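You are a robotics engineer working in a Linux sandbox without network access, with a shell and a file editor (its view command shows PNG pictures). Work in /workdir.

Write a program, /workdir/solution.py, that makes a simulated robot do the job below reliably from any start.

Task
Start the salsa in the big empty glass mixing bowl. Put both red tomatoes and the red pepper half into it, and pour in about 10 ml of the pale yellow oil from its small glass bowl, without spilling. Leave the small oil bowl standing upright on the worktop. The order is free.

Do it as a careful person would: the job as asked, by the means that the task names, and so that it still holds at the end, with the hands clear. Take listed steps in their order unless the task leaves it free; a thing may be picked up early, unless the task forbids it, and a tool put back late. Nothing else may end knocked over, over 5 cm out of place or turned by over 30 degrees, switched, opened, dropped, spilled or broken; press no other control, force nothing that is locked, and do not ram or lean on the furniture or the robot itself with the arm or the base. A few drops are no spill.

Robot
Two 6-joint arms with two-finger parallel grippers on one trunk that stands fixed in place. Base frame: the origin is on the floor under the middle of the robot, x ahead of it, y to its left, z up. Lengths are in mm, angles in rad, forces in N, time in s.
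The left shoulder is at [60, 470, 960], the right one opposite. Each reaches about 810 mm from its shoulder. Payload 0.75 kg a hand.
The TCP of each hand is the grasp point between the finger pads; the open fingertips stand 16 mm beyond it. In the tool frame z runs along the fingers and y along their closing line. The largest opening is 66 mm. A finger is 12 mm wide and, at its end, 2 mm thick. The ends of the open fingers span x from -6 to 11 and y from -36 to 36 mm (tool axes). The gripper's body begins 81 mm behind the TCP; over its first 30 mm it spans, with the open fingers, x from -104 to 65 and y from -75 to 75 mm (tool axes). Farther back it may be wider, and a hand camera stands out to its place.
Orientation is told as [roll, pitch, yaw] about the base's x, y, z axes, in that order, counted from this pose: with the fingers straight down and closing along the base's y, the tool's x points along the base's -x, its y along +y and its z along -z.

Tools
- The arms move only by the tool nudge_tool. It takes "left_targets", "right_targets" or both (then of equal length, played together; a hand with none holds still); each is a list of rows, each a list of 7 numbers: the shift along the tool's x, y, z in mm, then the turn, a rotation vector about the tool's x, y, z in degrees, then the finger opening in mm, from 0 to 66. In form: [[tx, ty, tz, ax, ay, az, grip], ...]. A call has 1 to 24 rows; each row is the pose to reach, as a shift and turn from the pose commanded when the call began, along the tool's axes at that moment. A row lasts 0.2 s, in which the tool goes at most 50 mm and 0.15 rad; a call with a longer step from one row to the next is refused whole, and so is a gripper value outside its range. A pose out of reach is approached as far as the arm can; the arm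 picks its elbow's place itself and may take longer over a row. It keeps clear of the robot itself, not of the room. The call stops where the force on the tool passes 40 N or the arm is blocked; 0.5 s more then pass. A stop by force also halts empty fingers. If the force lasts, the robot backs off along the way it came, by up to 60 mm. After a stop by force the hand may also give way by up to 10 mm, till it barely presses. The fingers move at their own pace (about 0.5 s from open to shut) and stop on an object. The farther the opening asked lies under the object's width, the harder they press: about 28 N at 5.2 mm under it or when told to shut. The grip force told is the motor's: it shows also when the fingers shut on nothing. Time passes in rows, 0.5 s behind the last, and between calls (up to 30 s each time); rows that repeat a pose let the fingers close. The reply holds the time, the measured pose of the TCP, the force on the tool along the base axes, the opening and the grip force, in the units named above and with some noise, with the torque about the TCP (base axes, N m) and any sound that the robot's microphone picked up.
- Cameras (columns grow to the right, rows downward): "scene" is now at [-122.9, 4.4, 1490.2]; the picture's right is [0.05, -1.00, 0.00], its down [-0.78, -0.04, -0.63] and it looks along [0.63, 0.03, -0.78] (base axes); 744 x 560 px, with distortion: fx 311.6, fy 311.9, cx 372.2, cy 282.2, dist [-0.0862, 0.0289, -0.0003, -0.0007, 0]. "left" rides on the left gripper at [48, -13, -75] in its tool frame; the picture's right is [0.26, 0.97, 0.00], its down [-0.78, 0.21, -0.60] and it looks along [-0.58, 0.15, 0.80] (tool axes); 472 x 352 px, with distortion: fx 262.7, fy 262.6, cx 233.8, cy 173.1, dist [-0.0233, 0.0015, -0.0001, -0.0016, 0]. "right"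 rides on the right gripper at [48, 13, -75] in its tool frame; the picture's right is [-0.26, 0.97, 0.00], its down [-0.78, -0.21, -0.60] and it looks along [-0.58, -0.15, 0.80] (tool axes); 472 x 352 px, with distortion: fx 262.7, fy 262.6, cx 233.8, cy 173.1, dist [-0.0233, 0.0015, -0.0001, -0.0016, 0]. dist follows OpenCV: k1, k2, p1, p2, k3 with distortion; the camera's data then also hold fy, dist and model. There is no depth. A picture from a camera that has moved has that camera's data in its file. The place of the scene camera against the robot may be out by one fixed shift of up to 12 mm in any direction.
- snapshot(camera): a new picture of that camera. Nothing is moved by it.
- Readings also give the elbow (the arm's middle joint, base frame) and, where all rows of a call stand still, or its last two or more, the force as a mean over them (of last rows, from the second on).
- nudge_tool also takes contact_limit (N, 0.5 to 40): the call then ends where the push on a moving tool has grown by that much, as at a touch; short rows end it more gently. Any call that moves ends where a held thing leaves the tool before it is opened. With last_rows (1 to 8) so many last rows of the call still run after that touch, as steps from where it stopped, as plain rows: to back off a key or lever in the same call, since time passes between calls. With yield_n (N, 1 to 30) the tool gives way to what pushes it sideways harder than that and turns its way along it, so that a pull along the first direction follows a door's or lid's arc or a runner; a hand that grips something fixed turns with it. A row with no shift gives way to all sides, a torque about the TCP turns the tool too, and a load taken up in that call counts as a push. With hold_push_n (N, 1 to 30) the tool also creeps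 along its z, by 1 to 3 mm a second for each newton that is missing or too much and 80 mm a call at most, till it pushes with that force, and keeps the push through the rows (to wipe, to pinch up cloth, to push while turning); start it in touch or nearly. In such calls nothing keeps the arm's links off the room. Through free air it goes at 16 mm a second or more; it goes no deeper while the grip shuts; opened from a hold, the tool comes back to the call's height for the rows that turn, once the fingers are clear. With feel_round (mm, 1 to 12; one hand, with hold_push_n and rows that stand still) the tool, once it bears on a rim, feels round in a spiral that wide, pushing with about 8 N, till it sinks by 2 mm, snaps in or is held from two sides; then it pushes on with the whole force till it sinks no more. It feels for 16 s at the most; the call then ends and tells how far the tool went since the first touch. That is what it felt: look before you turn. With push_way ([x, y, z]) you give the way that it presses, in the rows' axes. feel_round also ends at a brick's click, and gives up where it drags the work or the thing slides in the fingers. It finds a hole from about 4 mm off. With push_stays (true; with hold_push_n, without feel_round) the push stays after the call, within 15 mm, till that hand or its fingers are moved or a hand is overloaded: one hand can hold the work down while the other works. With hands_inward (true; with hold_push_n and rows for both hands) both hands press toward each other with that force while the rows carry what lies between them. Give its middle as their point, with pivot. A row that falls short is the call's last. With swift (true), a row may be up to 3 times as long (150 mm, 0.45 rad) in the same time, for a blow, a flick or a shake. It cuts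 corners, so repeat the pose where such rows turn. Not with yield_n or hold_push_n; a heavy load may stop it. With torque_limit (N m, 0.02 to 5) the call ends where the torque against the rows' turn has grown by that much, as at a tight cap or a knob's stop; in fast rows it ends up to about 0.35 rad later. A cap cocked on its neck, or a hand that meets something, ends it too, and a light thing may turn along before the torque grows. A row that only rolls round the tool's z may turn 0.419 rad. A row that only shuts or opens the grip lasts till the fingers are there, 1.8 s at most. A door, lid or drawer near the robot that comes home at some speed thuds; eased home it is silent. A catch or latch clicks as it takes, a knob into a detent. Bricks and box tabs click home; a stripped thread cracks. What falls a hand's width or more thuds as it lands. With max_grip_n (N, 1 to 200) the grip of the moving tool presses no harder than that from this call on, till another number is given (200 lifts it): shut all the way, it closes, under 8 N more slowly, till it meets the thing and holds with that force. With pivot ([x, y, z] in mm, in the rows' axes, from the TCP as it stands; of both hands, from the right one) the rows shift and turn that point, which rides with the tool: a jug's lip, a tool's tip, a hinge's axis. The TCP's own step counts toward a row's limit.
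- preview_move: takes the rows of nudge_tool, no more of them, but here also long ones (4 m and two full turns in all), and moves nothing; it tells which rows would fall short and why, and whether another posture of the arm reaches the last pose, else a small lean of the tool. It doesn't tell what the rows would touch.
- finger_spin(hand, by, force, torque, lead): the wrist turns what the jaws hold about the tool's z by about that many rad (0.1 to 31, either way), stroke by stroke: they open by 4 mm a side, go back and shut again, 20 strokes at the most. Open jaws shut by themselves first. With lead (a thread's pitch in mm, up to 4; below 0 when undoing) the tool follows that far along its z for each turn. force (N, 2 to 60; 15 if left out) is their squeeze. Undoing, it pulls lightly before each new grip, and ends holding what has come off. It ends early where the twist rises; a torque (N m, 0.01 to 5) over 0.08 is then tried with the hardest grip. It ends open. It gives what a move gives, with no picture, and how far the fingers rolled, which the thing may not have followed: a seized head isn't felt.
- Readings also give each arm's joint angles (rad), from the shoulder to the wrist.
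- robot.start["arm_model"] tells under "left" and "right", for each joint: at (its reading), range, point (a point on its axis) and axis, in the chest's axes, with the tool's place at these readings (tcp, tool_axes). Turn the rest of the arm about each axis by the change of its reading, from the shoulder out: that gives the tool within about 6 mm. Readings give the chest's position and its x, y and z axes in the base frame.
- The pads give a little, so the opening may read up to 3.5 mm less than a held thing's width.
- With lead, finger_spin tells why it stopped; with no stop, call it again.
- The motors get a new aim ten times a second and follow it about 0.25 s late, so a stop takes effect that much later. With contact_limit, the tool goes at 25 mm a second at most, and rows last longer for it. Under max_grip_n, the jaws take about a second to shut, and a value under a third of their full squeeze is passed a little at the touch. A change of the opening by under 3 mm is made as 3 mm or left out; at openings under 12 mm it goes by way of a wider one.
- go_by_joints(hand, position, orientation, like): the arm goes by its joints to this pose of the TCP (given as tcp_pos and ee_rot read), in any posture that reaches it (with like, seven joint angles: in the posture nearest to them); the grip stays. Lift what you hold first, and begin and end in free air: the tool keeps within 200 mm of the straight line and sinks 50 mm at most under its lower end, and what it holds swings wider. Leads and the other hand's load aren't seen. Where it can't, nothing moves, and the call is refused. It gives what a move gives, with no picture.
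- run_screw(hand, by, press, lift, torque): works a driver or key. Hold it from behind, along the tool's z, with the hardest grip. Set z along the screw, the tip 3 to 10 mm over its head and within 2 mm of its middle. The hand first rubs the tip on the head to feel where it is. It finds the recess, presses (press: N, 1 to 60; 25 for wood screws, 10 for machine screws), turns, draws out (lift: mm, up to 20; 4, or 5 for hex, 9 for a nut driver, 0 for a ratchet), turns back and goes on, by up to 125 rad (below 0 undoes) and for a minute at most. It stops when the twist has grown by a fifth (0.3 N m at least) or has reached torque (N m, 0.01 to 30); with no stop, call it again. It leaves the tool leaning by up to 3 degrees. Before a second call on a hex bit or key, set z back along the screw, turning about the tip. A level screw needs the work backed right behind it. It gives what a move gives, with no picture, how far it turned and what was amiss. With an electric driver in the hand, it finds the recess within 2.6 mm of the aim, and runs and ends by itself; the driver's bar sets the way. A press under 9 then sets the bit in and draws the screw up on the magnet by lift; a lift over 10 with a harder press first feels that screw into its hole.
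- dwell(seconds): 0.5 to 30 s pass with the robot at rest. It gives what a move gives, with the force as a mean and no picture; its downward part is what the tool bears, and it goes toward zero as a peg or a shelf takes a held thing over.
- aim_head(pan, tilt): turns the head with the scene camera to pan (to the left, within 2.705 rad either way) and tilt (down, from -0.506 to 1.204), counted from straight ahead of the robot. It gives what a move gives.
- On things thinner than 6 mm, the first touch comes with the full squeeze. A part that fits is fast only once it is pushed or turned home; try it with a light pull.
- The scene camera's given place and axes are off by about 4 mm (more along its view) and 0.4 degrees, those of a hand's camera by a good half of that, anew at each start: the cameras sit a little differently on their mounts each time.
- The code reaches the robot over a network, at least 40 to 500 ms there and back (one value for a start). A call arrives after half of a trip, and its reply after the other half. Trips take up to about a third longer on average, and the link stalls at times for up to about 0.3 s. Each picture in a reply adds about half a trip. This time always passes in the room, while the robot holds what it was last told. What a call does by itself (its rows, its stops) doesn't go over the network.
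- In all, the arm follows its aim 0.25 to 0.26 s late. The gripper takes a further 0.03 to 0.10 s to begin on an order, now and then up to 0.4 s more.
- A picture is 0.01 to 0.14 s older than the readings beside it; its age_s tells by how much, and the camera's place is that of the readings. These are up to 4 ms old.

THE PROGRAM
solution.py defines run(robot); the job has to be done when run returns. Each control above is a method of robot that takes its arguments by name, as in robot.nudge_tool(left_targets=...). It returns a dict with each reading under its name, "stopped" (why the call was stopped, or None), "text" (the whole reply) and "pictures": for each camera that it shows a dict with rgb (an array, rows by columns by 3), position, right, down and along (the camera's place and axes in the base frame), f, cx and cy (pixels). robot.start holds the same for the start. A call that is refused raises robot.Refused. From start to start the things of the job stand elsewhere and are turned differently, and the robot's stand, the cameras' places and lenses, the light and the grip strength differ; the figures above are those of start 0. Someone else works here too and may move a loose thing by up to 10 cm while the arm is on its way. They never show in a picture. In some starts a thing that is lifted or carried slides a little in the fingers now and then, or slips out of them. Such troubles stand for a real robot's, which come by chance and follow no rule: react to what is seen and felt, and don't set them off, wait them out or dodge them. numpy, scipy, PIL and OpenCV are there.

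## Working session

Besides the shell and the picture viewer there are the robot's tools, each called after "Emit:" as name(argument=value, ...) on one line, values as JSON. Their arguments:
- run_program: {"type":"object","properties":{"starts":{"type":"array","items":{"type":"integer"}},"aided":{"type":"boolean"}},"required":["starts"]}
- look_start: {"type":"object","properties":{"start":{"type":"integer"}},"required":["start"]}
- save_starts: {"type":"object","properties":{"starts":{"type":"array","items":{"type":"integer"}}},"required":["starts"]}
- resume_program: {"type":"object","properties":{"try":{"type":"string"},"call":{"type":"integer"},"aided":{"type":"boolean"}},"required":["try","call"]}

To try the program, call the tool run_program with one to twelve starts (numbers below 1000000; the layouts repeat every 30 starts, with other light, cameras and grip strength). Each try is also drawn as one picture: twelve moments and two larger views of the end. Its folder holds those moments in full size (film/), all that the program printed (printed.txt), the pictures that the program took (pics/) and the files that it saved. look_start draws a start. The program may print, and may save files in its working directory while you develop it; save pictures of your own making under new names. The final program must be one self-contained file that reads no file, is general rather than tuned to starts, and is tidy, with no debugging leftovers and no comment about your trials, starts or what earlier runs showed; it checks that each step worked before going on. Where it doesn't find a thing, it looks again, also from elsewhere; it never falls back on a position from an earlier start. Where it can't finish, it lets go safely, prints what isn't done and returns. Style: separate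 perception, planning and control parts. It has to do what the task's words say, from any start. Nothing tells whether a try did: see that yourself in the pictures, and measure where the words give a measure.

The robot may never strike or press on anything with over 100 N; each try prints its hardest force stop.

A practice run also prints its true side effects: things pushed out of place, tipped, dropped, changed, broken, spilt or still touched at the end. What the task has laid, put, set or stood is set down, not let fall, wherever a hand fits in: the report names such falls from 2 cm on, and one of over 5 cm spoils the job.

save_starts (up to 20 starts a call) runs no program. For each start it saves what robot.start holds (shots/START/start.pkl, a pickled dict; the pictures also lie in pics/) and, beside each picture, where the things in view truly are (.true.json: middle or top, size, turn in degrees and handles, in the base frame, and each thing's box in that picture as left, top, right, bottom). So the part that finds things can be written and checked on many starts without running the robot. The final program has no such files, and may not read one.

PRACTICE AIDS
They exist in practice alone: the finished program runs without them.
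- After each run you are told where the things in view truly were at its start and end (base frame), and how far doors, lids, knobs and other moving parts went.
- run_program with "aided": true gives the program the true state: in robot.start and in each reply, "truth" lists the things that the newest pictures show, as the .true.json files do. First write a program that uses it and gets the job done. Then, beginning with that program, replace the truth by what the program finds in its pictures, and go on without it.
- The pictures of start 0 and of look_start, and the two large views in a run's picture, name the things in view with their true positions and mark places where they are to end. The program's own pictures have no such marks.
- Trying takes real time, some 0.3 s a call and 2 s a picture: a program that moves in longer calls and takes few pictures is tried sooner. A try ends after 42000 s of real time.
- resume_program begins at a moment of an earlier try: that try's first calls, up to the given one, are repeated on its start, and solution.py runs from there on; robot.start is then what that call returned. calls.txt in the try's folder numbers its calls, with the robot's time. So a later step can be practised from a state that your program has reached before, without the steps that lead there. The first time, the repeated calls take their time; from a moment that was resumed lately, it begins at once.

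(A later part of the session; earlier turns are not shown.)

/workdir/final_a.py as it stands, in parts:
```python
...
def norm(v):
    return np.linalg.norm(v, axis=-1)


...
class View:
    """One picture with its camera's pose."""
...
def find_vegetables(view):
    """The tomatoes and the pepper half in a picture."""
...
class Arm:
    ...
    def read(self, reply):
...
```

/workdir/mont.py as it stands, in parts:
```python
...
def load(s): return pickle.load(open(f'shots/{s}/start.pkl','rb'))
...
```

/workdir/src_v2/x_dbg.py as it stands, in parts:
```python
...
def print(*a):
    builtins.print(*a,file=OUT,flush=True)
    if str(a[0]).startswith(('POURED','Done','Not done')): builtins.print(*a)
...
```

```bash
cd /workdir && ls runs/082_start97/pics/*.png | xargs -n1 basename | tr '\n' ' '; echo; cut -c1-150 runs/082_start97/calls.txt | sed -n 55,112p; python3 - <<'E'
import cv2,glob,numpy as np
ims=[]
for f in sorted(glob.glob('runs/082_start97/pics/*.png')):
    n=int(f.split('/')[-1][:3])
    if 55<=n<=112:
        im=cv2.imread(f)
        if 'scene' in f: im=im[110:462,130:602].copy()
        im=cv2.resize(im,None,fx=.75,fy=.75,interpolation=cv2.INTER_AREA)
        cv2.putText(im,f.split('/')[-1],(4,16),0,.5,(0,255,0),1); ims.append(im)
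cols=5
while len(ims)%cols: ims.append(np.zeros_like(ims[0]))
cv2.imwrite('v/m.png',np.vstack([np.hstack(ims[i:i+cols]) for i in range(0,len(ims),cols)]))
E
```

```text
000_left.png 000_right.png 000_scene.png 002_scene.png 003_right.png 004_left.png 005_scene.png 007_right.png 008_scene.png 010_right.png 011_scene.png 016_right.png 018_right.png 026_right.png 028_scene.png 032_scene.png 039_right.png 049_right.png 050_scene.png 052_right.png 053_scene.png 055_scene.png 057_right.png 058_scene.png 063_right.png 070_right.png 076_right.png 077_scene.png 079_scene.png 087_left.png 088_scene.png 090_scene.png 092_left.png 093_scene.png 095_left.png 096_scene.png 098_left.png 099_scene.png 101_scene.png 103_left.png 104_scene.png 106_scene.png 108_left.png 109_scene.png 112_left.png 118_left.png 123_left.png 124_scene.png 126_scene.png 132_left.png 133_scene.png 135_scene.png 137_left.png 138_scene.png 142_left.png 147_left.png 151_left.png 152_scene.png 155_scene.png 160_left.png 161_scene.png 163_scene.png 164_scene.png 
55 101.6 s nudge_tool
56 102.6 s nudge_tool
57 103.6 s nudge_tool
58 103.7 s snapshot
59 105.3 s nudge_tool
60 108.4 s nudge_tool
61 113.0 s nudge_tool
62 113.1 s snapshot
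63 113.6 s snapshot
64 116.8 s nudge_tool
65 116.9 s snapshot
66 119.7 s nudge_tool
67 121.1 s nudge_tool
68 123.9 s nudge_tool
69 128.8 s nudge_tool
70 132.4 s nudge_tool
71 132.5 s snapshot
72 133.2 s snapshot
73 137.3 s nudge_tool
74 137.4 s snapshot
75 141.2 s nudge_tool
76 141.3 s snapshot
77 142.0 s snapshot
78 144.5 s nudge_tool
79 144.6 s snapshot
80 145.2 s snapshot
81 150.0 s nudge_tool
82 150.1 s snapshot
83 150.8 s snapshot
84 154.7 s nudge_tool
85 154.8 s snapshot
86 158.8 s nudge_tool
87 158.8 s snapshot
88 159.3 s snapshot
89 163.6 s nudge_tool
90 163.7 s snapshot
91 167.5 s nudge_tool
92 167.6 s snapshot
93 168.2 s snapshot
94 170.2 s nudge_tool
95 172.0 s nudge_tool
96 172.1 s snapshot
97 175.0 s nudge_tool
98 176.4 s nudge_tool
99 177.4 s nudge_tool
100 178.4 s nudge_tool
101 178.5 s snapshot
102 180.0 s nudge_tool
103 183.0 s nudge_tool
104 187.4 s nudge_tool
105 187.5 s snapshot
106 187.9 s snapshot
107 191.0 s nudge_tool
108 191.1 s snapshot
109 193.8 s nudge_tool
110 195.7 s nudge_tool
111 198.5 s nudge_tool
112 202.7 s nudge_tool
```

View /workdir/v/m.png

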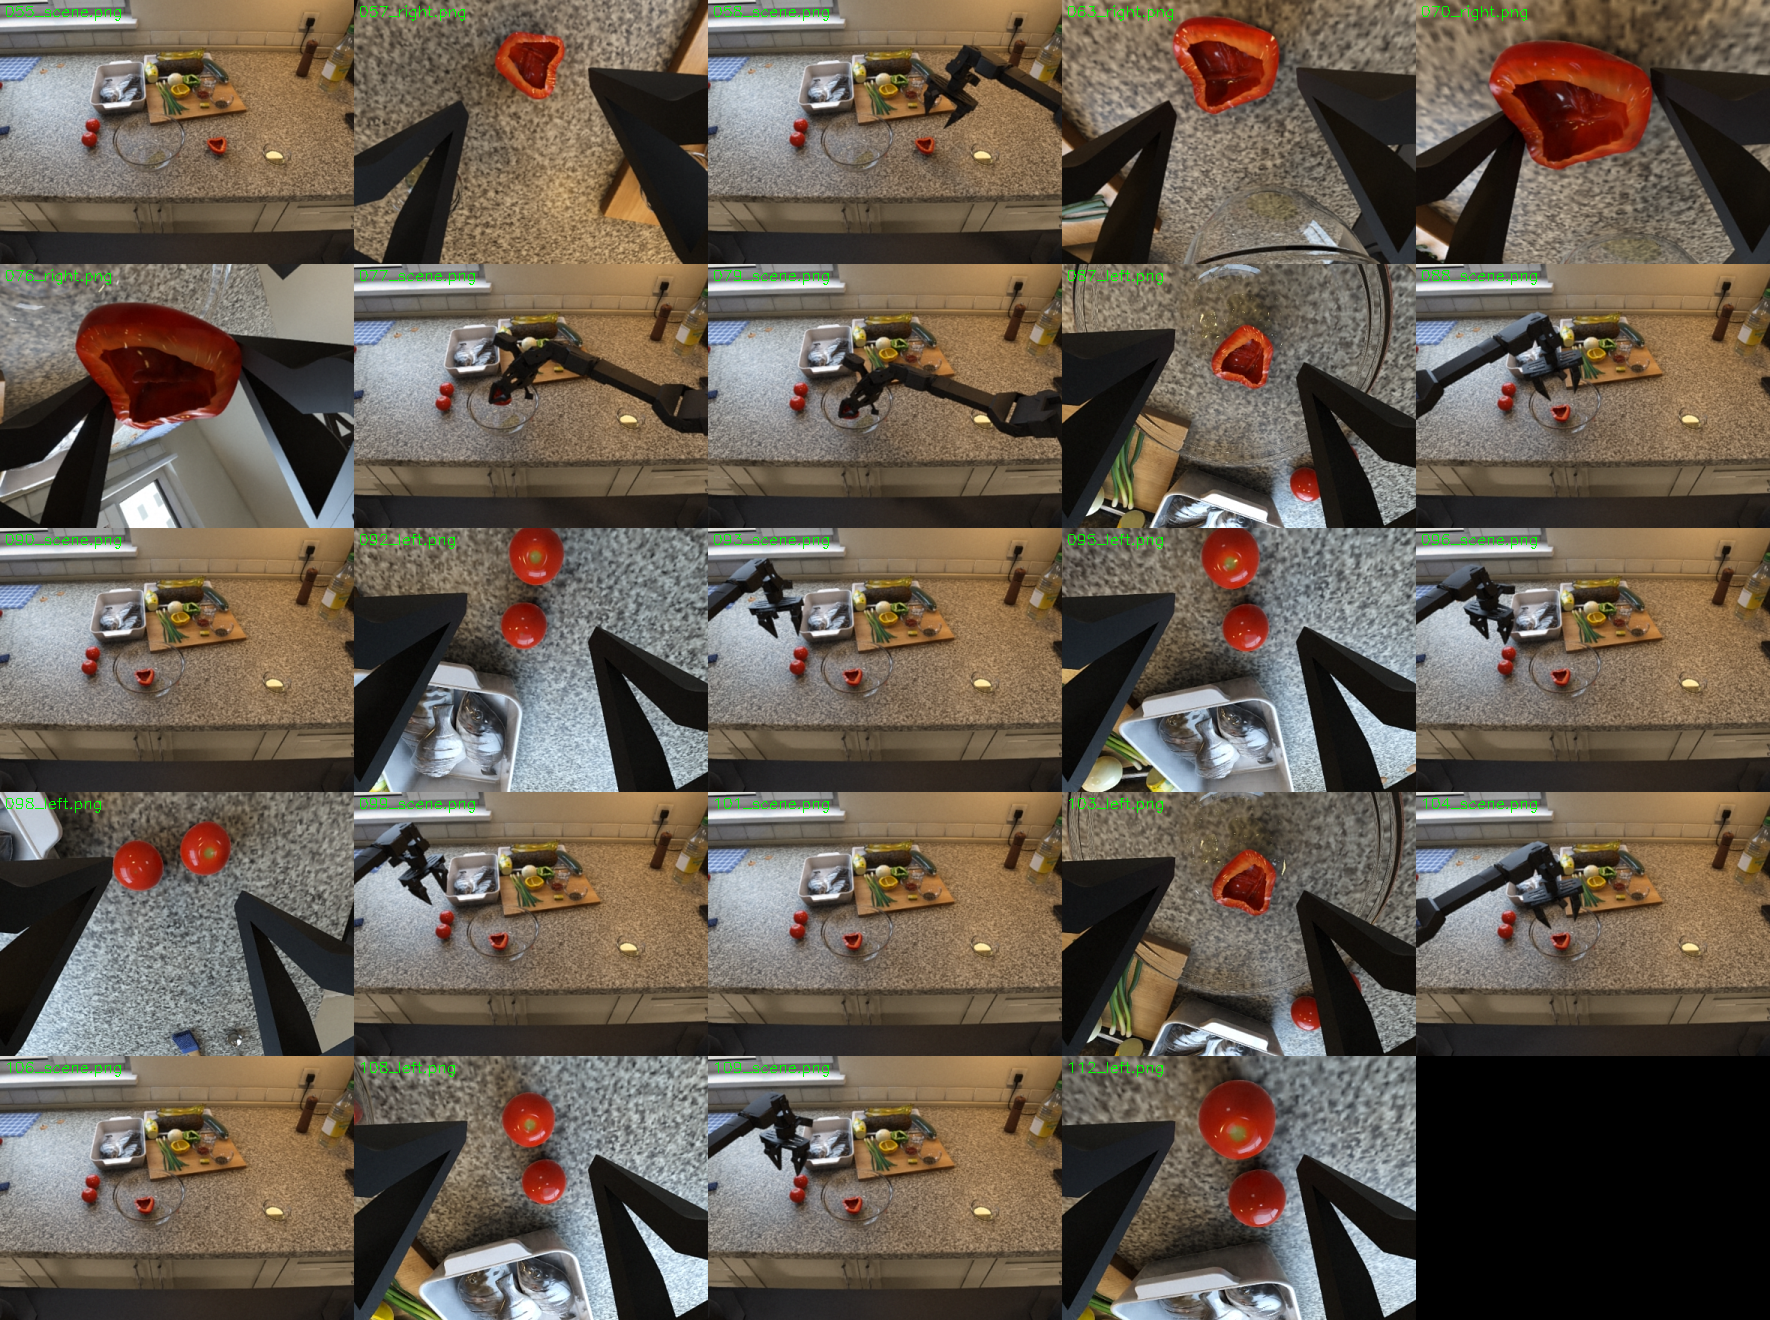

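```bash
cd /workdir && ls src; cat build.sh; sed -n 420,800p solution.py
```

```text
a_base.py
b_view.py
c_find.py
d_plan.py
e_arm.py
f_job.py
x_dbg.py
#!/bin/bash
cd /workdir; cat src/[a-f]_*.py > solution.py
if [ "$1" = dbg ]; then cat src/x_dbg.py >> solution.py; fi
if [ -n "$2" ]; then cat "$2" >> solution.py; fi
python3 -m py_compile solution.py && wc -l solution.py
    points = plane_grid(ZONE[0] - BIG_RIM, ZONE[1] + BIG_RIM, step, TOP + BIG_HEIGHT)
    x, y, _ = disc_kernel(0, BIG_RIM + 8, step)
    ring = np.exp(-0.5 * ((np.hypot(x, y) - BIG_RIM) / 2.5) ** 2)
    ring /= ring.sum()
    twice = 2 * np.arctan2(y, x)
    score, cover = 0.0, 0.0
    for view in views:
        seen = cv2.erode(view.shows(points).astype(np.uint8), np.ones((3, 3), np.uint8)) > 0
        if not seen.any():
            continue
        grey = blur(view.grey, max(0.3, 0.4 * step * view.f / (view.pose.p[2] - TOP)))
        gx, gy = np.gradient(blur(view.sample(grey, points, cv2.INTER_CUBIC), 0.5))
        energy = blur(gx * gx + gy * gy, 1)
        weight = seen / (energy + 2 * np.median(energy[seen]) + 1e-9)
        score += convolve(blur(gx * gx - gy * gy, 1) * weight, ring * np.cos(twice))
        score += convolve(blur(2 * gx * gy, 1) * weight, ring * np.sin(twice))
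        cover += convolve(seen, ring)
    if not np.any(cover):
        return None
    score /= np.maximum(cover, 0.8 * cover.max())
    if last is not None:
        distance = norm((points - last)[..., :2])
        score += 0.08 * (distance < 7) - 0.1 * (distance > MOVED)
    best = np.unravel_index(score.argmax(), score.shape)
    rival = score[norm(points - points[best]) > 30].max()
    return at_height(points[best], TOP) if score[best] > max(0.25, 1.2 * rival) else None


def spot_oil(view, not_at, last=None):
    """Roughly where a pale yellow disc lies, near where it was last and outside the given circles; or None."""
    step = 2.0
    points = plane_grid(ZONE[0] - 60, ZONE[1] + 60, step, TOP + 15)
    seen = view.shows(points)
    if not seen.any():
        return None
    tint = view.sample(blur(view.tint, 1), points)
    tint -= masked_blur(tint, seen & (np.abs(tint - np.median(tint[seen])) < 0.05), 30)
    oily = np.clip(tint / 0.06, 0, 1) * seen

    def share(mask, inner, outer):
        kernel = disc_kernel(inner, outer, step)[2]
        return convolve(mask, kernel) / np.maximum(convolve(seen, kernel), 0.6 * kernel.sum())

    score = share(oily * (tint < 0.3), 0, 27) - 2 * share(oily, 38, 60)
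    for centre, radius in not_at:
        score[norm((points - centre)[..., :2]) < radius] = 0
    if last is not None:
        score[norm(points - last) > MOVED] = 0
    best = np.unravel_index(score.argmax(), score.shape)
    return points[best] if score[best] > 0.45 and in_zone(points[best]) else None


def oil_level(radius):
    """The oil's height over the small bowl's foot when its surface has this radius."""
    return 16.1 + (radius - 32.45) / 0.68


def oil_volume(radius):
    return 28.0 + np.pi * (radius ** 3 - 32.45 ** 3) / (3 * 0.68) / 1000


def oil_edge(view, centre, radius, reach):
    """Points near the circle where the oil's tint ends."""
    angles, step = np.linspace(0, 2 * np.pi, 120, endpoint=False), 0.2
    offsets = np.arange(-reach - 2, reach + 2, step)
    points = centre + heading(angles)[:, None] * (radius + offsets)[:, None]
    tint = np.pad(view.sample(view.tint, points), ((6, 6), (0, 0)), mode="wrap")
    fall = -np.gradient(cv2.GaussianBlur(tint, (0, 0), sigmaX=3, sigmaY=1)[6:-6], axis=1) / step
    edge = []
    for angle, row, seen in zip(angles, fall, view.shows(points)):
        k = 10 + row[10:-10].argmax()
        if seen[max(k - 8, 0):k + 9].all() and row[k] > max(0.012, row[k - 1], row[k + 1]):
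            edge.append(centre + heading(angle) * (radius + offsets[k] + step * peak_offset(*row[k - 1:k + 2])))
    return np.reshape(edge, (-1, 3))


def measure_oil(view, rough, scale, known=None):
    """The standing small bowl's foot, the radius of the oil in it, and the share of its edge that was seen; or None.

    With a known radius, the rough place is that of an earlier measurement and the search is narrower.
    """
    radius = known or 31.0
    centre = at_height(rough, TOP + scale * oil_level(radius / scale))
    for reach in (4, 2, 1.5) if known else (9, 4, 2, 1.5):
        centre = view.on_plane(view.project(centre), TOP + scale * oil_level(radius / scale))
        edge = oil_edge(view, centre, radius, reach)
        if len(edge) < 30:
            return None
        centre, radius, misses = fit_circle(edge, centre, radius, reach / 6)
        if not 22 < radius < 38:
            return None
    share = np.sum(misses < 0.5) / 120
    return (at_height(centre, TOP), radius, share) if share > 0.3 else None


class Vegetable:
    """A red thing: its kind, its middle, and its outline from above."""

    def __init__(self, kind, centre, outline):
        self.kind, self.centre, self.outline = kind, centre, outline


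def redness(view):
    ratio = blur(np.log((view.rgb[..., 0] + 8) / (view.rgb[..., 1] + 8)), 0.6)
    return ratio - np.median(ratio[view.free > 0])


def red_patches(view, points):
    """Which of a grid's points look red."""
    red = view.sample(redness(view), points) > 0.55
    return cv2.morphologyEx(red.astype(np.uint8), cv2.MORPH_OPEN, np.ones((3, 3), np.uint8)) > 0


def round_things(outline, tolerance):
    """The middles of tomato-sized circles that follow most of their length along a flat outline."""
    found = []
    for start in outline[::max(1, len(outline) // 10)]:
        guess = at_height(start + TOMATO_RADIUS * unit(outline.mean(0) - start), 0)
        near = outline[norm(outline - guess[:2]) < 1.35 * TOMATO_RADIUS]
        centre, radius, _ = fit_circle(near, guess, TOMATO_RADIUS, tolerance)
        rim = outline[np.abs(norm(outline - centre[:2]) - radius) < tolerance] - centre[:2]
        sectors = len(set(np.floor(np.arctan2(rim[:, 1], rim[:, 0]) / (np.pi / 12))))
        if sectors >= 17 and abs(radius - TOMATO_RADIUS) < 3.5 and all(norm(centre - other) > 20 for other in found):
            found.append(centre)
    return found


def find_vegetables(view):
    """The tomatoes and the pepper half in a picture."""
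    ratio, found = redness(view), []
    mask = cv2.morphologyEx((ratio > 0.55).astype(np.uint8), cv2.MORPH_OPEN, np.ones((3, 3), np.uint8))
    mask = cv2.morphologyEx(mask, cv2.MORPH_CLOSE, np.ones((3, 3), np.uint8))
    for contour in cv2.findContours(mask, cv2.RETR_EXTERNAL, cv2.CHAIN_APPROX_NONE)[0]:
        pixels = contour[:, 0].astype(float)
        centre = view.on_plane(pixels.mean(0), TOP + 22)
        if len(pixels) < 16 or not in_zone(centre):
            continue
        pixels += 0.5 * unit(pixels - pixels.mean(0) + 1e-6)
        # The outline as seen square on, in mm at the thing's distance.
        frame, rays = facing(view, centre), view.rays(pixels)
        sight = frame.R[:, 2]
        flat = frame.inner(view.pose.p + rays * (norm(centre - view.pose.p) / (rays @ sight))[:, None])[:, :2]
        size = np.sqrt(cv2.contourArea(flat.astype(np.float32)) / np.pi)
        around = view.on_plane(view.project(frame.outer(np.c_[1.3 * flat, np.zeros(len(flat))])), TOP)[None]
        seen = view.shows(around)
        if not 18 < size < 45 or not seen.any() or np.percentile(view.sample(ratio, around)[seen], 30) > 0.2:
            continue
        balls = round_things(flat, 0.7 + 0.25 * norm(centre - view.pose.p) / view.f)
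        if len(balls) == 2 or (balls and size < 1.13 * TOMATO_RADIUS):
            for ball in balls:
                middle = view.on_plane(view.project(frame.outer(ball)), TOP + 22)
                found.append(Vegetable("tomato", middle, middle + TOMATO_RADIUS * heading(np.arange(24) * np.pi / 12)))
        elif size > 24:
            outline = view.on_plane(pixels, TOP + PEPPER_HEIGHT)
            # From aside the near flank shows below the cut face; take it off the outline.
            away = unit(at_height(sight, 0))
            nearness = np.clip(-2 * unit(outline - outline.mean(0)) @ away, 0, 1)
            outline += nearness[:, None] * away * 24 * (-1 / sight[2] - 1)
            moments = cv2.moments(cv2.convexHull(outline[:, :2].astype(np.float32)))
            middle = np.array([moments["m10"] / moments["m00"], moments["m01"] / moments["m00"], TOP + PEPPER_HEIGHT])
            found.append(Vegetable("pepper half", middle, outline))
    return found


def vegetable_shift(view, points):
    """How far, on the level, a red thing lies from these points on its skin; None if it is not near them."""
    centre, reach, half = points.mean(0), 16, 60
    grid = plane_grid(centre - half - reach, centre + half + reach + 0.5, 1.0, centre[2])
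    red = red_patches(view, grid)
    evidence = red.astype(np.float32) - (view.shows(grid) & ~red)
    best_match, shift = 0.55, None
    for size in (1.0, 1.06, 1.12, 1.18):
        outline = (view.on_plane(view.project(centre + size * (points - centre)), centre[2]) - centre + half)[:, 1::-1]
        expected = np.zeros((2 * half + 1,) * 2, np.float32)
        cv2.fillConvexPoly(expected, cv2.convexHull(np.int32(outline + 0.5)), 1)
        pattern = 2 * expected - cv2.dilate(expected, disc(6))
        fit = blur(cv2.matchTemplate(evidence, pattern, cv2.TM_CCORR), 1.5)
        best = np.array(np.unravel_index(fit.argmax(), fit.shape))
        seen = cv2.matchTemplate(np.abs(evidence), np.abs(pattern), cv2.TM_CCORR)[tuple(best)]
        if seen > 0.35 * expected.sum() and fit.max() > best_match * seen and np.abs(best - reach).max() < reach:
            best_match, shift = fit.max() / seen, at_height(best - reach, 0)
    return shift


def bowl_contents(view, bowl):
    """The red area in the mixing bowl, and the middles of balls that cover it, counted from the bowl's foot."""
    level = bowl + 29 * UP
    square = facing(view, level).outer(plane_grid((-100, -100), (100, 100), 1.0, 0))
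    places = view.on_plane(view.project(square), level[2]) - bowl
    red = cv2.morphologyEx(np.uint8(red_patches(view, square)), cv2.MORPH_CLOSE, disc(4))
    # Green stalks and glints leave holes in the red.
    cv2.drawContours(red, cv2.findContours(red, cv2.RETR_EXTERNAL, cv2.CHAIN_APPROX_NONE)[0], -1, 1, cv2.FILLED)
    red[norm(places[..., :2]) > 90] = 0
    depth, balls = blur(cv2.distanceTransform(red, cv2.DIST_L2, 5), 2), []
    while depth.max() > 13:
        best = np.unravel_index(depth.argmax(), depth.shape)
        balls.append(places[best])
        depth[norm(square - square[best]) < 27] = 0
    return float(red.sum()), np.reshape(balls, (-1, 3))


class Survey:
    """Where the things of the job are, by the newest pictures that show them."""

    def __init__(self, robot):
        self.robot = robot
        robot.aim_head(pan=0.0, tilt=0.75)
        self.scene = self.from_head()
        self.worktop = Worktop(self.scene)
        self.bowl, self.oil, self.vegetables, self.not_oil = None, None, [], []

    def from_head(self):
        return View(self.robot.snapshot(camera="scene")["pictures"]["scene"])

    def update(self, *hand_views, holding=None):
        """Takes in a new picture from the head, and those given. Tells whether they show the mixing bowl."""
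        self.scene = self.from_head()
        views = [*hand_views, self.scene]
        bowl = find_mixing_bowl(views if self.bowl is None else views[-1:], self.bowl)
        if bowl is not None:
            self.bowl = bowl
        if self.bowl is not None and holding != "oil bowl":
            self.update_oil(views)
        if self.bowl is not None and holding in (None, "oil bowl"):
            self.update_vegetables(views)
        return bowl is not None

    def update_oil(self, views):
        not_at = [(self.bowl, BIG_RIM)] + [(spot, 40) for spot in self.not_oil]
        spots = (spot_oil(view, not_at, self.oil) for view in views if self.oil is None or in_sight(view, self.oil))
        self.oil = next((spot for spot in spots if spot is not None), self.oil)

    def update_vegetables(self, views):
        hidden = [thing for thing in self.vegetables if not any(in_sight(view, thing.centre) for view in views)]
        self.vegetables = []
        for thing in sum(map(find_vegetables, views), []) + hidden:
            outside = norm((thing.centre - self.bowl)[:2]) > 78
            if outside and all(norm(thing.centre - other.centre) > 35 for other in self.vegetables):
                self.vegetables.append(thing)


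# ---------------------------------------------------------------- planning: shapes and obstacles

BOWL_FLOOR = TOP + 6
SAFE = TOP + BIG_HEIGHT + 20     # things travel above this height
LIP_HEIGHT = BIG_HEIGHT + 44     # over the worktop, when pouring: all of the small bowl stays above the big one's rim
PAD = np.array([3.3, 0.0, 0.0])  # the middle between the finger pads, on the tool
BALL = PAD + [0.0, 0.0, 6.0]     # the middle of a held tomato, on the tool


def along(corners, spacing):
    """Points on the lines from corner to corner."""
    corners = np.array(corners, float)
    return np.vstack([np.linspace(a, b, int(norm(b - a) / spacing) + 2) for a, b in zip(corners, corners[1:])])


def rings(levels, count=16):
    circle = heading(np.arange(count) * 2 * np.pi / count)
    return np.vstack([radius * circle + height * UP for radius, height in levels])


@lru_cache(None)
def hand_shape(opening, mirror):
    """Points on the hand's outline, in the tool's frame."""
    # A finger's sections: z, the least and the greatest x, and the outer y when open.
    finger = [(16, -1, 9, 36), (0, -7, 11, 41), (-20, -14, 17, 49),
              (-40, -21, 25, 59), (-55, -27, 29, 62), (-72, -23, 21, 60)]
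    parts = [along([(level[edge], side * (level[3] - (OPEN - opening) / 2), level[0]) for level in finger], 10)
             for edge in (1, 2) for side in (-1, 1)]
    boxes = [(-23, 23, -76, 76, (-79, -99)), (-30, 30, -30, 30, (-79,)), (38, 62, 2, 22, (-72, -92)),
             (-112, -60, -23, 23, (-96, -136)), (-42, 25, -25, 25, (-99, -135)), (-28, 28, -28, 28, (-165, -200))]
    for x0, x1, y0, y1, levels in boxes:
        parts += [along([(x0, y0, z), (x1, y0, z), (x1, y1, z), (x0, y1, z), (x0, y0, z)], 16) for z in levels]
    return np.unique(np.vstack(parts), axis=0) * [1, mirror, 1]


def vegetable_shape(thing):
    """Points on a vegetable as it lies."""
    if thing.kind == "tomato":
        return thing.centre + 24.5 * rings([(np.cos(a), 0.92 * np.sin(a)) for a in np.linspace(-1.5, 1.5, 7)], 10)
    outline = thing.outline[::max(1, len(thing.outline) // 16)] - thing.centre
    sections = (1, 0), (0.9, 13), (0.6, 24), (0.25, 28)
    return thing.centre + np.vstack([outline * share - UP * depth for share, depth in sections])


SMALL_BOWL_SHAPE = rings([(25, 0), (33, 12), (38, 26), (41, 29), (41, 38)])


class Room:
    """What a hand has to keep clear of: the mixing bowl's wall, and lumps given as (middle, radius, top)."""

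    WALL = np.array([(0, 3), (48, 3), (60, 11), (73, 26), (83, 41), (90, 56), (95, 72), (97, 80), (100, 84), (100, 96)])
    GAPS = cv2.distanceTransform(cv2.polylines(np.ones((300, 300), np.uint8), [WALL.astype(np.int32)], False, 0),
                                 cv2.DIST_L2, 5) - 3

    def __init__(self, bowl, lumps=()):
        self.bowl = bowl
        self.lumps = np.array([(*centre[:2], radius, top) for centre, radius, top in lumps]).reshape(-1, 4)

    def without(self, point):
        return Room(self.bowl, [(lump, lump[2], lump[3]) for lump in self.lumps if norm(lump[:2] - point[:2]) > 25])

    def clearance(self, points):
        """The least gap between these points and any obstacle; below 0 where they meet one."""
        points = points[points[:, 2] < SAFE]
        if len(points) == 0:
            return 20.0
        radius = np.hypot(points[:, 0] - self.bowl[0], points[:, 1] - self.bowl[1])
        rows, columns = np.clip([points[:, 2] - TOP + 0.5, radius + 0.5], 0, 299).astype(int)
        gap = self.GAPS[rows, columns].min()
        if len(self.lumps):
            aside = norm(points[:, None, :2] - self.lumps[:, :2]) - self.lumps[:, 2]
            gap = min(gap, np.maximum(aside, points[:, None, 2] - self.lumps[:, 3]).min())
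        return float(gap)

    def resting_heights(self, contents, places, shapes, margin):
        """How low each shape's origin can come over each place, over the bowl and the balls that lie in it."""
        grid = plane_grid(self.bowl - 250, self.bowl + 250, 2, 0)[..., :2]
        profile = TOP + np.where(self.GAPS < margin, np.arange(300)[:, None], 0).max(0)
        floor = profile[np.minimum(norm(grid - self.bowl[:2]) + 0.5, 299).astype(int)]
        for ball in contents:
            rise = (TOMATO_RADIUS + margin / 2) ** 2 - norm(grid - ball[:2]) ** 2
            floor = np.maximum(floor, (ball[2] + np.sqrt(np.abs(rise))) * (rise > 0))
        heights = []
        for place in places:
            cells = np.clip((place[:, None, :2] + shapes[..., :2] - grid[0, 0]) / 2 + 0.5, 0, 249).astype(int)
            heights.append((floor[cells[..., 0], cells[..., 1]] - shapes[..., 2]).max(1))
        return np.array(heights)

    def cost(self, way, shape, wanted=10.0):
        """What it costs to move the shape along the way: nothing with the wanted gap, everything with none."""
        gap = self.clearance(way[-1].outer(shape))
        if gap > 0:
            for pose in subdivide(way, 15, 0.15):
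                gap = min(gap, self.clearance(pose.outer(shape)))
        return np.inf if gap <= 0 else (max(0.0, wanted - gap) / 4) ** 2


def subdivide(way, step, swing):
    poses = [way[0]]
    for a, b in zip(way, way[1:]):
        distance, angle = a.gap(b)
        count = int(max(distance / step, angle / swing)) + 1
        poses += [a.toward(b, (k + 1) / count) for k in range(count)]
    return poses


# ---------------------------------------------------------------- planning: ways of one hand

def cheapest(costs, complete, tries=20000):
    """The best plan, or None. complete(index, spare) gives a candidate's extra cost and plan, or None."""
    best, best_cost = None, np.inf
    for flat in np.argsort(costs, axis=None)[:tries]:
        index = np.unravel_index(flat, costs.shape)
        if costs[index] >= best_cost - 0.1:
            break
        result = complete(*index, best_cost - costs[index])
        if result:
            best_cost, best = costs[index] + result[0], result[1]
    return best


class Grasp:
    """How to take a thing: the way in, the way out, the opening, and the thing's shape on the tool."""

    def __init__(self, way_in, way_out, opening, shape):
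        self.way_in, self.way_out, self.opening, self.shape = way_in, way_out, opening, shape
        self.pose = way_in[-1]

    def place(self):
        return self.pose.outer(self.shape).mean(0)

    def shifted(self, shift):
        way_in, way_out = ([pose.shifted(shift) for pose in way] for way in (self.way_in, self.way_out))
        return Grasp(way_in, way_out, self.opening, self.shape)


class Release:
    """How to lay a thing into the mixing bowl: the way in, the pose in which to let go, and how far it then drops."""

    def __init__(self, way_in, pose, fall):
```

```bash
cd /workdir && sed -n 800,1250p solution.py
```

```text
    def __init__(self, way_in, pose, fall):
        self.way_in, self.pose, self.fall = way_in, pose, fall


class Planner:
    """Searches for poses and ways that one arm can reach and that keep clear of the room."""

    LEANS = (0.15, 0.3, 0.42, 0.54, 0.66, 0.78, 0.9, 1.0)

    def __init__(self, calibration, mirror):
        self.calibration, self.chain, self.mirror = calibration, calibration.chain, mirror
        # The reach that is left unused: in a stretched arm the joints' friction reads as a force that stops it.
        self.spare = 25.0
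        turns = [(0.0, 0.0)] + [(side, lean) for lean in self.LEANS for side in np.arange(-6, 6) * np.pi / 6]
        twists = np.arange(-7, 8) * 0.39
        self.axes = np.array([tool_axes(side, lean, side - twist) for side, lean in turns for twist in twists])

    def azimuth(self, point):
        return bearing(point - self.calibration.shoulder())

    def axes_at(self, point):
        return turn(UP * self.azimuth(point)) @ self.axes

    def strain(self, places, axes):
        """How awkward tool poses are: leaning, twisted or near the end of the arm's reach. Infinite beyond it."""
        arm = places + axes @ self.chain.wrist - self.calibration.shoulder()
        spare = self.calibration.reach() - norm(arm)
        side = np.cross(UP, unit(arm * [1, 1, 0]))
        lean = np.arccos(np.clip(-axes[..., 2, 2], -1, 1))
        twist = np.arctan2(np.sum(axes[..., 0] * side, -1), np.sum(axes[..., 1] * side, -1))
        cost = (lean / 0.6) ** 2 + (np.sum(axes[..., 2] * side, -1) / 0.6) ** 2 + (twist / 1.8) ** 2
        return np.where(spare > self.spare, cost + (np.maximum(55 - spare, 0) / 22) ** 2, np.inf)

    def spare_reach(self, pose):
        return self.calibration.reach() - norm(pose.outer(self.chain.wrist) - self.calibration.shoulder())

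    def within_reach(self, pose, spare):
        """The pose, drawn level toward the shoulder until that much of the arm's reach is left."""
        arm = pose.outer(self.chain.wrist) - self.calibration.shoulder()
        allowed = np.sqrt(max((self.calibration.reach() - spare) ** 2 - arm[2] ** 2, 0))
        return pose.shifted(-unit(at_height(arm, 0)) * max(0.0, norm(arm[:2]) - allowed))

    def lifted(self, pose, height):
        """A pose that much higher, in which the arm is not stretched farther than is easy, or than it was."""
        return self.within_reach(pose.shifted(UP * height), np.clip(self.spare_reach(pose), self.spare, 45))

    def raised(self, pose, shape):
        return self.lifted(pose, max(0.0, SAFE - pose.outer(shape)[:, 2].min()))

    def can_follow(self, way):
        q = None
        for pose in subdivide(way, 60, 0.4):
            q = self.calibration.joints(pose, q)
            if q is None or not self.chain.allows(q, 0.07) or q[4] < 0.25:
                return False
        return True

    def crossing(self, q, goal, shape):
        """Poses from these readings to the goal's posture, on a way by the joints that stays high."""
        end = self.calibration.joints(goal)
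        if end is None:
            raise Trouble("a pose is out of reach")
        shares = np.linspace(0, 1, int(np.abs(end - q).max() / 0.15) + 3)
        for arch in np.arange(0, 0.5, 0.05):
            way = [self.calibration.tool(q + t * (end - q) - np.eye(6)[1] * arch * np.sin(np.pi * t)) for t in shares]
            lowest = [pose.outer(shape)[:, 2].min() for pose in way]
            if min(lowest) > min(lowest[0], lowest[-1], SAFE) - 3:
                break
        return way[1:-1] + [goal]

    def viewpoint(self, room, target, slant=(0, 0)):
        """A high pose from which the camera sees the target between the open fingers, from above or at a slant."""
        camera, hand, axes = self.calibration.camera_on_tool(), hand_shape(OPEN, self.mirror), self.axes_at(target)
        sights = axes @ camera.R @ unit(np.array([0, -0.33, 1]))
        drop = ((camera.p - hand) @ axes[:, 2].T).max(0)
        distances = np.maximum(205, (SAFE + drop - target[2]) / np.maximum(-sights[:, 2], 0.1))
        places = target - sights * distances[:, None] - axes @ camera.p
        costs = self.strain(places, axes) + 12 * norm(sights - [*slant, -1]) ** 2

        def complete(i, spare):
            line = target - sights[i] * np.arange(30, 150, 8)[:, None]
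            extra = 0 if room is None else np.clip(25 - Room(room.bowl).clearance(line), 0, 25) / 10
            pose = Pose(places[i], axes[i])
            return (extra, pose) if extra < spare and self.can_follow([pose]) else None

        return cheapest(costs, complete)

    def complete_grasp(self, room, pose, opening, back, body, spare):
        """The extra cost and the Grasp that end at this pose, or None. The body is the thing's shape as it lies."""
        hand = hand_shape(opening, self.mirror)
        if pose.outer(hand)[:, 2].min() < TOP + 3 or room.clearance(pose.outer(hand)) <= 0:
            return None
        near = pose.shifted(-back * pose.R[:, 2])
        way_in = [self.raised(near, hand), near, pose]
        cost = room.cost(way_in, hand)
        if cost >= spare:
            return None
        # What stands under the mixing bowl's rim is first drawn out from under it.
        overhang = max(0.0, BIG_RIM + 12 - norm((body - room.bowl)[:, :2]).min())
        free = pose.shifted(12 * UP + overhang * unit(at_height(body.mean(0) - room.bowl, 0)))
        shape = pose.inner(body)
        loaded = np.vstack([hand, shape])
        way_out = [pose, free, self.raised(free, loaded)]
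        cost += room.cost(way_out[1:], loaded, 6)
        if cost >= spare or not self.can_follow(way_in + way_out[1:]):
            return None
        return cost, Grasp(way_in, way_out, opening, shape)

    def grasp_vegetable(self, room, thing):
        if thing.kind == "tomato":
            axes = self.axes_at(thing.centre)
            middles, costs = thing.centre + 3 * UP - 3 * axes[:, :, 2], (axes[:, 2, 1] / 0.35) ** 2
        else:
            options = [(middle, tool_axes(angle + flip - np.pi / 2, lean), cost) for middle, angle, cost in spans(thing)
                       for flip in (0, np.pi) for lean in np.arange(-0.9, 0.91, 0.15)]
            if not options:
                return None
            middles, axes, costs = map(np.array, zip(*options))
        places, body = middles - axes @ PAD, vegetable_shape(thing)
        return cheapest(costs + self.strain(places, axes),
                        lambda i, spare: self.complete_grasp(room, Pose(places[i], axes[i]), OPEN, 52, body, spare))

    def release(self, room, contents, shape, opening):
        """The Release that lays the held shape lowest into the mixing bowl, or None."""
        hand, axes = hand_shape(opening, self.mirror), self.axes_at(room.bowl)
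        axes = axes[self.strain(room.bowl + 50 * UP - 45 * heading(self.azimuth(room.bowl)), axes) < 6]
        spots = np.vstack([rings([(radius, 0)], max(1, radius // 3)) for radius in (0, 16, 26, 34, 42, 50)])
        places = room.bowl + spots[:, None] - axes @ shape.mean(0)
        for points, margin, first in ((shape, 3, True), (hand[hand[:, 2] > -140], 6, False)):
            heights = room.resting_heights(contents, places, points @ axes.transpose(0, 2, 1), margin)
            places[..., 2] = heights if first else np.maximum(places[..., 2], heights)
        falls = places[..., 2] + (shape @ axes[:, 2].T).min(0) - BOWL_FLOOR
        # The first thing goes to one side, which leaves room for the others.
        aside = norm(spots - 40 * heading(self.azimuth(room.bowl) + 1.1 * self.mirror)) / 16
        off_place = norm(spots) / 60 if len(contents) else aside
        costs = (falls / 8) ** 2 + 0.4 * self.strain(places, axes) + off_place[:, None] ** 2
        loaded = np.vstack([hand, shape])

        def complete(k, i, spare):
            pose = Pose(places[k, i], axes[i])
            way = [self.raised(pose, loaded), self.lifted(pose, 35), pose]
            cost = room.cost(way[:2] + [way[1].toward(pose, 0.8)], loaded, 6)
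            return (cost, Release(way[:2], pose, falls[k, i])) if cost < spare and self.can_follow(way) else None

        return cheapest(np.where(falls < 44, costs, np.inf), complete, 1500)

    def meeting(self, other, bowl, ball):
        """Poses near the mixing bowl in which this hand offers the ball on its tool and the other takes it; or None."""
        offer = tool_axes(self.mirror * np.pi / 2, 1.0, self.mirror * np.pi / 2)
        take = tool_axes(other.mirror * np.pi / 2, 1.0, np.pi)
        spots = np.linspace(at_height(bowl, SAFE + 45), [300, 0, SAFE + 45], 16)
        costs = self.strain(spots - offer @ ball, offer) + other.strain(spots - take @ BALL, take)
        costs += norm(spots - spots[0]) / 60

        def complete(i, spare):
            poses = Pose(spots[i] - offer @ ball, offer), Pose(spots[i] - take @ BALL, take)
            return (0, poses) if self.can_follow(poses[:1]) and other.can_follow(poses[1:]) else None

        return cheapest(costs, complete)

    def free_place(self, room):
        """A Grasp, to be run backward, that lays a tomato on a free spot on this arm's side; or None."""
        for offset in plane_grid((0, 170), (90, 330), 40, 22).reshape(-1, 3):
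            ball = Vegetable("tomato", room.bowl + offset * [1, -self.mirror, 1], None)
            grasp = room.clearance(vegetable_shape(ball)) > 10 and self.grasp_vegetable(room, ball)
            if grasp:
                return grasp
        return None

    def pinch(self, room, foot, tilt):
        """A Grasp of the small bowl by its wall, from which it can be poured into the mixing bowl."""
        options = []
        for side in self.azimuth(foot) + np.arange(24) * np.pi / 12:
            outward = heading(side)
            fingers, closing = -np.cos(0.3) * UP - np.sin(0.3) * outward, np.cos(0.3) * outward - np.sin(0.3) * UP
            square = np.column_stack([np.cross(self.mirror * closing, fingers), self.mirror * closing, fingers])
            pad = foot + SMALL_HEIGHT * UP + 40.3 * outward + 8 * fingers
            for slant in (0, 0.25, -0.25, 0.5, -0.5, 0.75, -0.75):
                axes = turn(closing * slant) @ square
                options.append((pad - axes @ (PAD + [0, 0, 8]), axes, (slant / 0.25) ** 2))
        places, axes, costs = map(np.array, zip(*options))

        def complete(i, spare):
            result = self.complete_grasp(room, Pose(places[i], axes[i]), 22, 40, foot + SMALL_BOWL_SHAPE, spare)
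            if result:
                grasp = result[1]
                if self.pour(room, grasp.way_out[-1], grasp.pose.inverse() @ Pose(foot, np.eye(3)), tilt):
                    return result
            return None

        return cheapest(costs + self.strain(places, axes), complete)

    def put_back(self, room, grasp):
        """The Grasp, run backward, that sets its thing down on the nearest free spot; or None."""
        for shift in rings([(0, 0)], 1).tolist() + rings([(25, 0), (50, 0), (75, 0)], 12).tolist():
            pose = grasp.pose.shifted(shift)
            body = pose.outer(grasp.shape)
            result = room.clearance(body) > 0 and self.complete_grasp(room, pose, grasp.opening, 45, body, np.inf)
            if result:
                return result[1]
        return None

    def pour(self, room, start, held, tilt):
        """A Pour for the small bowl that sits on the tool as held, carried upright from the start pose."""
        loaded = np.vstack([hand_shape(4, self.mirror), held.outer(SMALL_BOWL_SHAPE)])
        pinched, outward = bearing(held.inner(PAD)), turn(UP * self.azimuth(room.bowl))
        sides = [(side, ((abs(side) - 1.9) / 0.5) ** 2 + 1.5 * (side < 0))
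                 for side in (1.55, 1.9, 2.3, 2.7, -1.55, -1.9, -2.3)]
        spots = np.vstack([rings([(radius, LIP_HEIGHT)], max(1, radius // 5)) for radius in (0, 25, 42)]) @ outward.T
        pours, costs = [], []
        for side, cost in sides:
            spout = held @ Pose(np.zeros(3), turn(UP * (pinched + self.mirror * side)))
            for swing in np.arange(-12, 13) * 0.2:
                pours.append(Pour(spout, bearing(start.R @ spout.R[:, 0]) + swing, room.bowl))
                costs.append(cost + (swing / 2) ** 2)
        strain = 0
        for angle in (Pour.READY, tilt + 0.08):
            poses = [pour.pose(angle) for pour in pours]
            places, axes = np.array([pose.p for pose in poses]), np.array([pose.R for pose in poses])
            strain += 0.5 * self.strain(spots[:, None] + places, axes)
        costs = strain + costs + (norm(spots[:, None, :2]) / 35) ** 2

        def complete(k, i, spare):
            pour = Pour(pours[i].spout, pours[i].direction, room.bowl + spots[k])
            if room.clearance(pour.pose(tilt).outer(loaded)) <= 0:
                return None
            pour.way_in = [self.raised(pour.pose(0), loaded), pour.pose(Pour.READY)]
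            way = pour.way_in + [pour.pose(angle) for angle in np.linspace(Pour.READY, tilt + 0.08, 5)[1:]]
            cost = room.cost(way, loaded, 12)
            return (cost, pour) if cost < spare and self.can_follow([start] + way) else None

        return cheapest(costs, complete, 3000)


class Pour:
    """Tool poses that tilt the small bowl about its lip. The spout is the bowl's pose on the tool, x toward the lip."""

    READY = 0.3      # a tilt at which the oil is still far from the lip

    def __init__(self, spout, direction, lip):
        self.spout, self.direction, self.lip, self.way_in = spout, direction, lip, []

    def pose(self, tilt):
        axes = turn(UP * self.direction) @ turn([0, tilt, 0])
        return Pose(self.lip - axes @ [SMALL_RIM, 0, SMALL_HEIGHT], axes) @ self.spout.inverse()

    def tipping(self, peak):
        """One pose for each row: briskly to the peak tilt and straight back, since a trickle clings to the glass."""
        over, back = np.arange(peak, self.READY, -0.05)[::-1], np.arange(peak, self.READY, -0.08)
        return [self.pose(tilt) for tilt in (*over, *back, self.READY)]


def pouring_tilt(volume):
    """The peak tilt of a brisk tip after which the small bowl keeps this much oil."""
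    return np.radians(np.interp(volume, [2, 6.5, 10, 14.6, 18.4, 28, 38, 50], [67, 57, 52.3, 48, 45.8, 39.5, 34, 28]))


def spans(thing):
    """Where the fingers can close across an outline: the middle, the closing line's bearing, and a cost.

    A thing slides out between flanks that taper, and tips when it is held away from its middle.
    """
    outline = along(np.vstack([thing.outline, thing.outline[:1]]), 1.0) - thing.centre
    for angle in np.arange(0, np.pi, 0.1):
        closing, aside = heading(angle), heading(angle + np.pi / 2)
        depth, offset = outline @ closing, outline @ aside
        for shift in np.arange(-10, 11, 2):
            strips = [depth[np.abs(offset - shift - nudge) < 7] for nudge in (-5, 0, 5)]
            if min(map(len, strips)) == 0:
                continue
            ends = np.array([(strip.min(), strip.max()) for strip in strips])
            width, slopes = ends[1, 1] - ends[1, 0], (ends[2] - ends[0]) / 10
            if 30 < width < OPEN - 4:
                tightness, taper, skew = max(width - 57, 0) / 2.5, np.ptp(slopes) / 0.2, slopes.sum() / 0.3
                cost = tightness ** 2 + taper ** 2 + skew ** 2 + (shift / 5) ** 2
                yield thing.centre + closing * ends[1].mean() + aside * shift - 3 * UP, angle, cost


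# ---------------------------------------------------------------- control: one arm

class Blocked(Trouble):
    """A move that the robot has stopped by itself."""


def rows_between(start, end):
    return subdivide([start, end], 45, 0.14)[1:]


class Arm:
    """Moves one hand to true poses, leading each soft joint by what its friction and sag take."""

    SAG = np.array([0.0, -0.008, -0.004, 0.0, 0.0, 0.0])
    FRICTION = np.array([0.003, 0.013, 0.009, 0.004, 0.006, 0.003])
    # A lead that is left standing lets the joints creep on. This one lets the hand settle and never rise.
    SETTLING = np.array([0.0, 0.013, 0.006, 0.0, 0.0, 0.0])

    def __init__(self, robot, side):
        start = robot.start
        self.robot, self.side, self.mirror = robot, side, 1 if side == "right" else -1
        chest = Pose(start["chest position"], Rotation.from_matrix(np.array(start["chest axes"]).T).as_matrix())
        self.chain = Chain(start["arm_model"][side], chest)
        self.read(start)
        self.aim = self.settled = self.reading
        picture = (start["pictures"] if side in start["pictures"] else robot.snapshot(camera=side)["pictures"])[side]
        self.calibration = Calibration(self.chain, self.reading.inverse() @ View(picture).pose)
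        self.planner = Planner(self.calibration, self.mirror)
        self.home, self.way_back = Pose([300, -470 * self.mirror, 1160], FINGERS_DOWN), []
        self.sag, self.friction, self.way = self.SAG.copy(), self.FRICTION.copy(), np.zeros(6)
        self.grip, self.fingertips_seen = self.width, 0
        self.holds, self.grasp, self.held_width = None, None, 0.0

    def read(self, reply):
        self.reply = reply
        self.reading = Pose(reply[self.side + "_tcp_pos"],
                            Rotation.from_euler("xyz", reply[self.side + "_ee_rot"]).as_matrix() @ FINGERS_DOWN)
        q = np.array(reply[self.side + "_joint angles"], float)[self.chain.used]
        finer = self.chain.inverse(self.reading, q)
        self.q = finer if finer is not None and np.abs(finer - q).max() < 0.01 else q
        self.width = reply[self.side + "_width"]

    @property
    def pose(self):
        return self.calibration.tool(self.q)

    def play(self, aims, **options):
        """Sends the aims as rows."""
        for first in range(0, len(aims), 24):
            part = aims[first:first + 24]
            rows = [[*map(float, self.aim.inner(aim.p)), *map(float, np.degrees(turn_of(self.aim.R.T @ aim.R))),
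                     float(self.grip)] for aim in part]
            reply = self.robot.nudge_tool(**{self.side + "_targets": rows}, **options)
            self.read(reply)
            stopped = reply["stopped"] or ""
            self.aim = self.reading if stopped else part[-1]
            if self.holds and (self.width < 0.4 * self.held_width or "left the tool" in stopped):
                # The fingers open on the spot, so that they carry off nothing that they have shut on instead.
                lost = self.holds
                self.let_go(min(OPEN, round(self.held_width) + 14))
                raise Trouble(f"the {lost} slipped out of the {self.side} hand")
            if stopped:
                raise Blocked(f"the {self.side} arm was {stopped}")

    def paced(self, poses, step, swing):
        """One pose for each row, along straight lines through the poses, easing in and out."""
        poses = [self.pose] + list(poses)
        legs = [max(d / step, a / swing, 1e-6) for d, a in (u.gap(v) for u, v in zip(poses, poses[1:]))]
        marks = np.r_[0, np.cumsum(legs)]
        count = int(np.ceil(marks[-1])) + (2 if marks[-1] > 0.5 else 0)
        speeds = np.minimum(1, np.minimum(np.arange(1, count + 1), np.arange(count, 0, -1)) / 3)
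        paced = []
        for mark in np.cumsum(speeds) / speeds.sum() * marks[-1]:
            k = min(int(np.searchsorted(marks, mark)), len(legs)) - 1
            paced.append(poses[k].toward(poses[k + 1], (mark - marks[k]) / legs[k]))
        return paced

    def follow(self, poses):
        """Moves through the poses, one in each row."""
        q, track = self.q, []
        for pose in poses:
            q = self.calibration.joints(self.planner.within_reach(pose, 12), q)
            if q is None or not self.chain.allows(q, -0.03):
                raise Trouble(f"the {self.side} arm cannot reach along its way")
            track.append(q)
        last, aims, moved = self.q, [], np.zeros(6, bool)
        for q in track:
            goes = np.abs(q - last) > 0.0012
            moved |= goes
            self.way, last = np.where(goes, np.sign(q - last), self.way), np.where(goes, q, last)
            aims += rows_between(aims[-1] if aims else self.aim, self.leading(q))
        self.settled = self.chain.forward(q + self.sag + self.SETTLING)[0]
        settling = aims[-1:] + rows_between(aims[-1], self.settled) if self.holds == "oil bowl" else []
        self.play(aims + aims[-1:] + settling)
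        miss = np.clip(q - self.q, -0.02, 0.02) * moved
        self.sag = np.clip(self.sag + 0.6 * miss, self.SAG - 0.03, self.SAG + 0.03)
        self.friction = np.clip(self.friction + 0.3 * miss * self.way, 0.3 * self.FRICTION, 2.5 * self.FRICTION)
        if np.abs(q - self.q).max() > 0.035:
            # More than friction explains: the robot has cut the command short, so take it from the readings.
            self.aim = self.settled = self.leading(self.q)

    def leading(self, q):
        return self.chain.forward(q + self.sag + self.way * self.friction)[0]

    def rest_of(self, way):
        """The part of the way that lies ahead of the hand."""
        way, here = subdivide(way, 10, 0.05), self.pose
        nearest = np.argmin([np.dot(here.gap(pose), (1, 150)) for pose in way])
        return way[min(nearest + 1, len(way) - 1):]

    def go(self, *poses, within=None, step=30.0, swing=0.09, stops=4):
        """Moves through the poses and, with a tolerance, corrects until the last is met.

        In free air a stop comes from the joints' friction, so the move is taken up again after that many of them.
        """
        corrections = 4 if within else 0
        while True:
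            start = self.pose
            try:
                self.follow(self.paced(poses, step, swing))
            except Blocked:
                if self.planner.spare_reach(self.pose) < self.planner.spare + 20:
                    self.planner.spare = min(self.planner.spare + 3, 40)
                if stops == 0:
                    raise
                poses, stops = self.rest_of([start, *poses]), stops - 1
                continue
            distance, angle = self.pose.gap(poses[-1])
            if corrections == 0 or (distance < within and angle < within / 150):
                return
            poses, corrections = poses[-1:], corrections - 1

    def descend(self, *poses, **options):
        """Goes in among the things, and remembers the way out."""
        self.way_back = [*poses[::-1], self.pose, *self.way_back[1:]]
        self.go(*poses, stops=0, **options)

    def withdraw(self):
        """Goes back out along the way that it remembers."""
        if self.way_back:
            self.go(*self.rest_of(self.way_back), step=14, swing=0.04)
        self.way_back = []

    def travel(self, goal, **options):
        """Moves from one high pose to another, over everything. The oil bowl goes straight, which keeps it upright."""
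        shape = hand_shape(OPEN, self.mirror)
        if self.holds == "oil bowl":
            self.go(goal, step=15, swing=0.04, **options)
        elif self.holds:
            loaded = np.vstack([shape, self.grasp.shape])
            self.go(*self.planner.crossing(self.q, goal, loaded), step=22, swing=0.07, **options)
        else:
            self.go(*self.planner.crossing(self.q, goal, shape), step=36, swing=0.11, **options)

    def park(self):
        """Takes the hand out of the way, if it is empty."""
        self.withdraw()
        if not self.holds:
            self.grip = OPEN
            if self.pose.gap(self.home)[0] > 40:
                self.travel(self.home)

    def take(self, name, grasp, force, least, most):
        """Shuts the fingers on a thing whose width should lie between least and most."""
        self.grip = 0.0
        self.play(rows_between(self.aim, self.settled) + [self.settled] * 2, max_grip_n=force)
        if not least < self.width < most:
            self.let_go(grasp.opening)
            raise Trouble(f"the fingers missed the {name}")
        self.holds, self.grasp, self.held_width = name, grasp, self.width

    def let_go(self, opening):
        self.holds, self.grip = None, opening
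```

```bash
cd /workdir && cat > headcount.py <<'E'
import glob,json,sys
for f in sorted(glob.glob('/workdir/src/[a-d]_*.py')): exec(open(f).read())
def view(f):
    j=json.load(open(f[:-4]+'.json')); j['rgb']=cv2.imread(f)[:,:,::-1]
    return View(j)
def one(r):
    out=[]
    for f in sorted(glob.glob(r+'/pics/*_scene.png'))[:5]:
        ts=find_vegetables(view(f))
        out.append(''.join(sorted(t.kind[0] for t in ts)))
    ts=find_vegetables(view(sorted(glob.glob(r+'/pics/*_scene.png'))[0]))
    gap=min([norm((a.centre-b.centre)[:2]) for a in ts for b in ts if a is not b],default=0)
    return r,out,gap
if __name__=='__main__':
    from multiprocessing import Pool
    rs=[r for r in sorted(glob.glob('runs/*')) if glob.glob(r+'/pics/*_scene.png')]
    res=Pool(4).map(one,rs)
    for r,out,gap in res:
        if any(o!='ptt' for o in out) or gap<70: print(r,int(r.split('start')[1])%30,out,round(gap))
    print(len(res))
E
nproc; python3 headcount.py; ls shots | tr '\n' ' '
```

```text
2
runs/077_start10 10 ['ptt', 'ptt', 'ptt', 'ptt', 'tt'] 124
runs/077_start26 26 ['ptt', 'ptt', 'ptt', 'ptt', 'tt'] 112
runs/077_start28 28 ['ptt', 'ptt', 'ptt', 'ptt', 'tt'] 99
runs/077_start29 29 ['ptt', 'ptt', 'ptt', 'ptt', 'tt'] 136
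runs/077_start3 3 ['ptt', 'ptt', 'ptt', 'ptt', 'tt'] 134
runs/077_start68 8 ['ptt', 'ptt', 'ptt', 'ptt', 'tt'] 108
runs/078_start3 3 ['ptt', 'ptt', 'ptt', 'ptt', 'pt'] 134
runs/078_start70 10 ['ptt', 'ptt', 'ptt', 'ptt', 'pt'] 125
runs/082_start97 7 ['pp', 'pp', 'pp', 'pp', 'pp'] 431
54
0 1 10 11 12 13 14 15 16 17 18 19 2 20 21 22 23 24 25 26 27 28 29 3 30 31 32 33 34 35 36 37 38 39 4 40 41 42 43 44 45 46 47 48 49 5 6 7 8 9 
```

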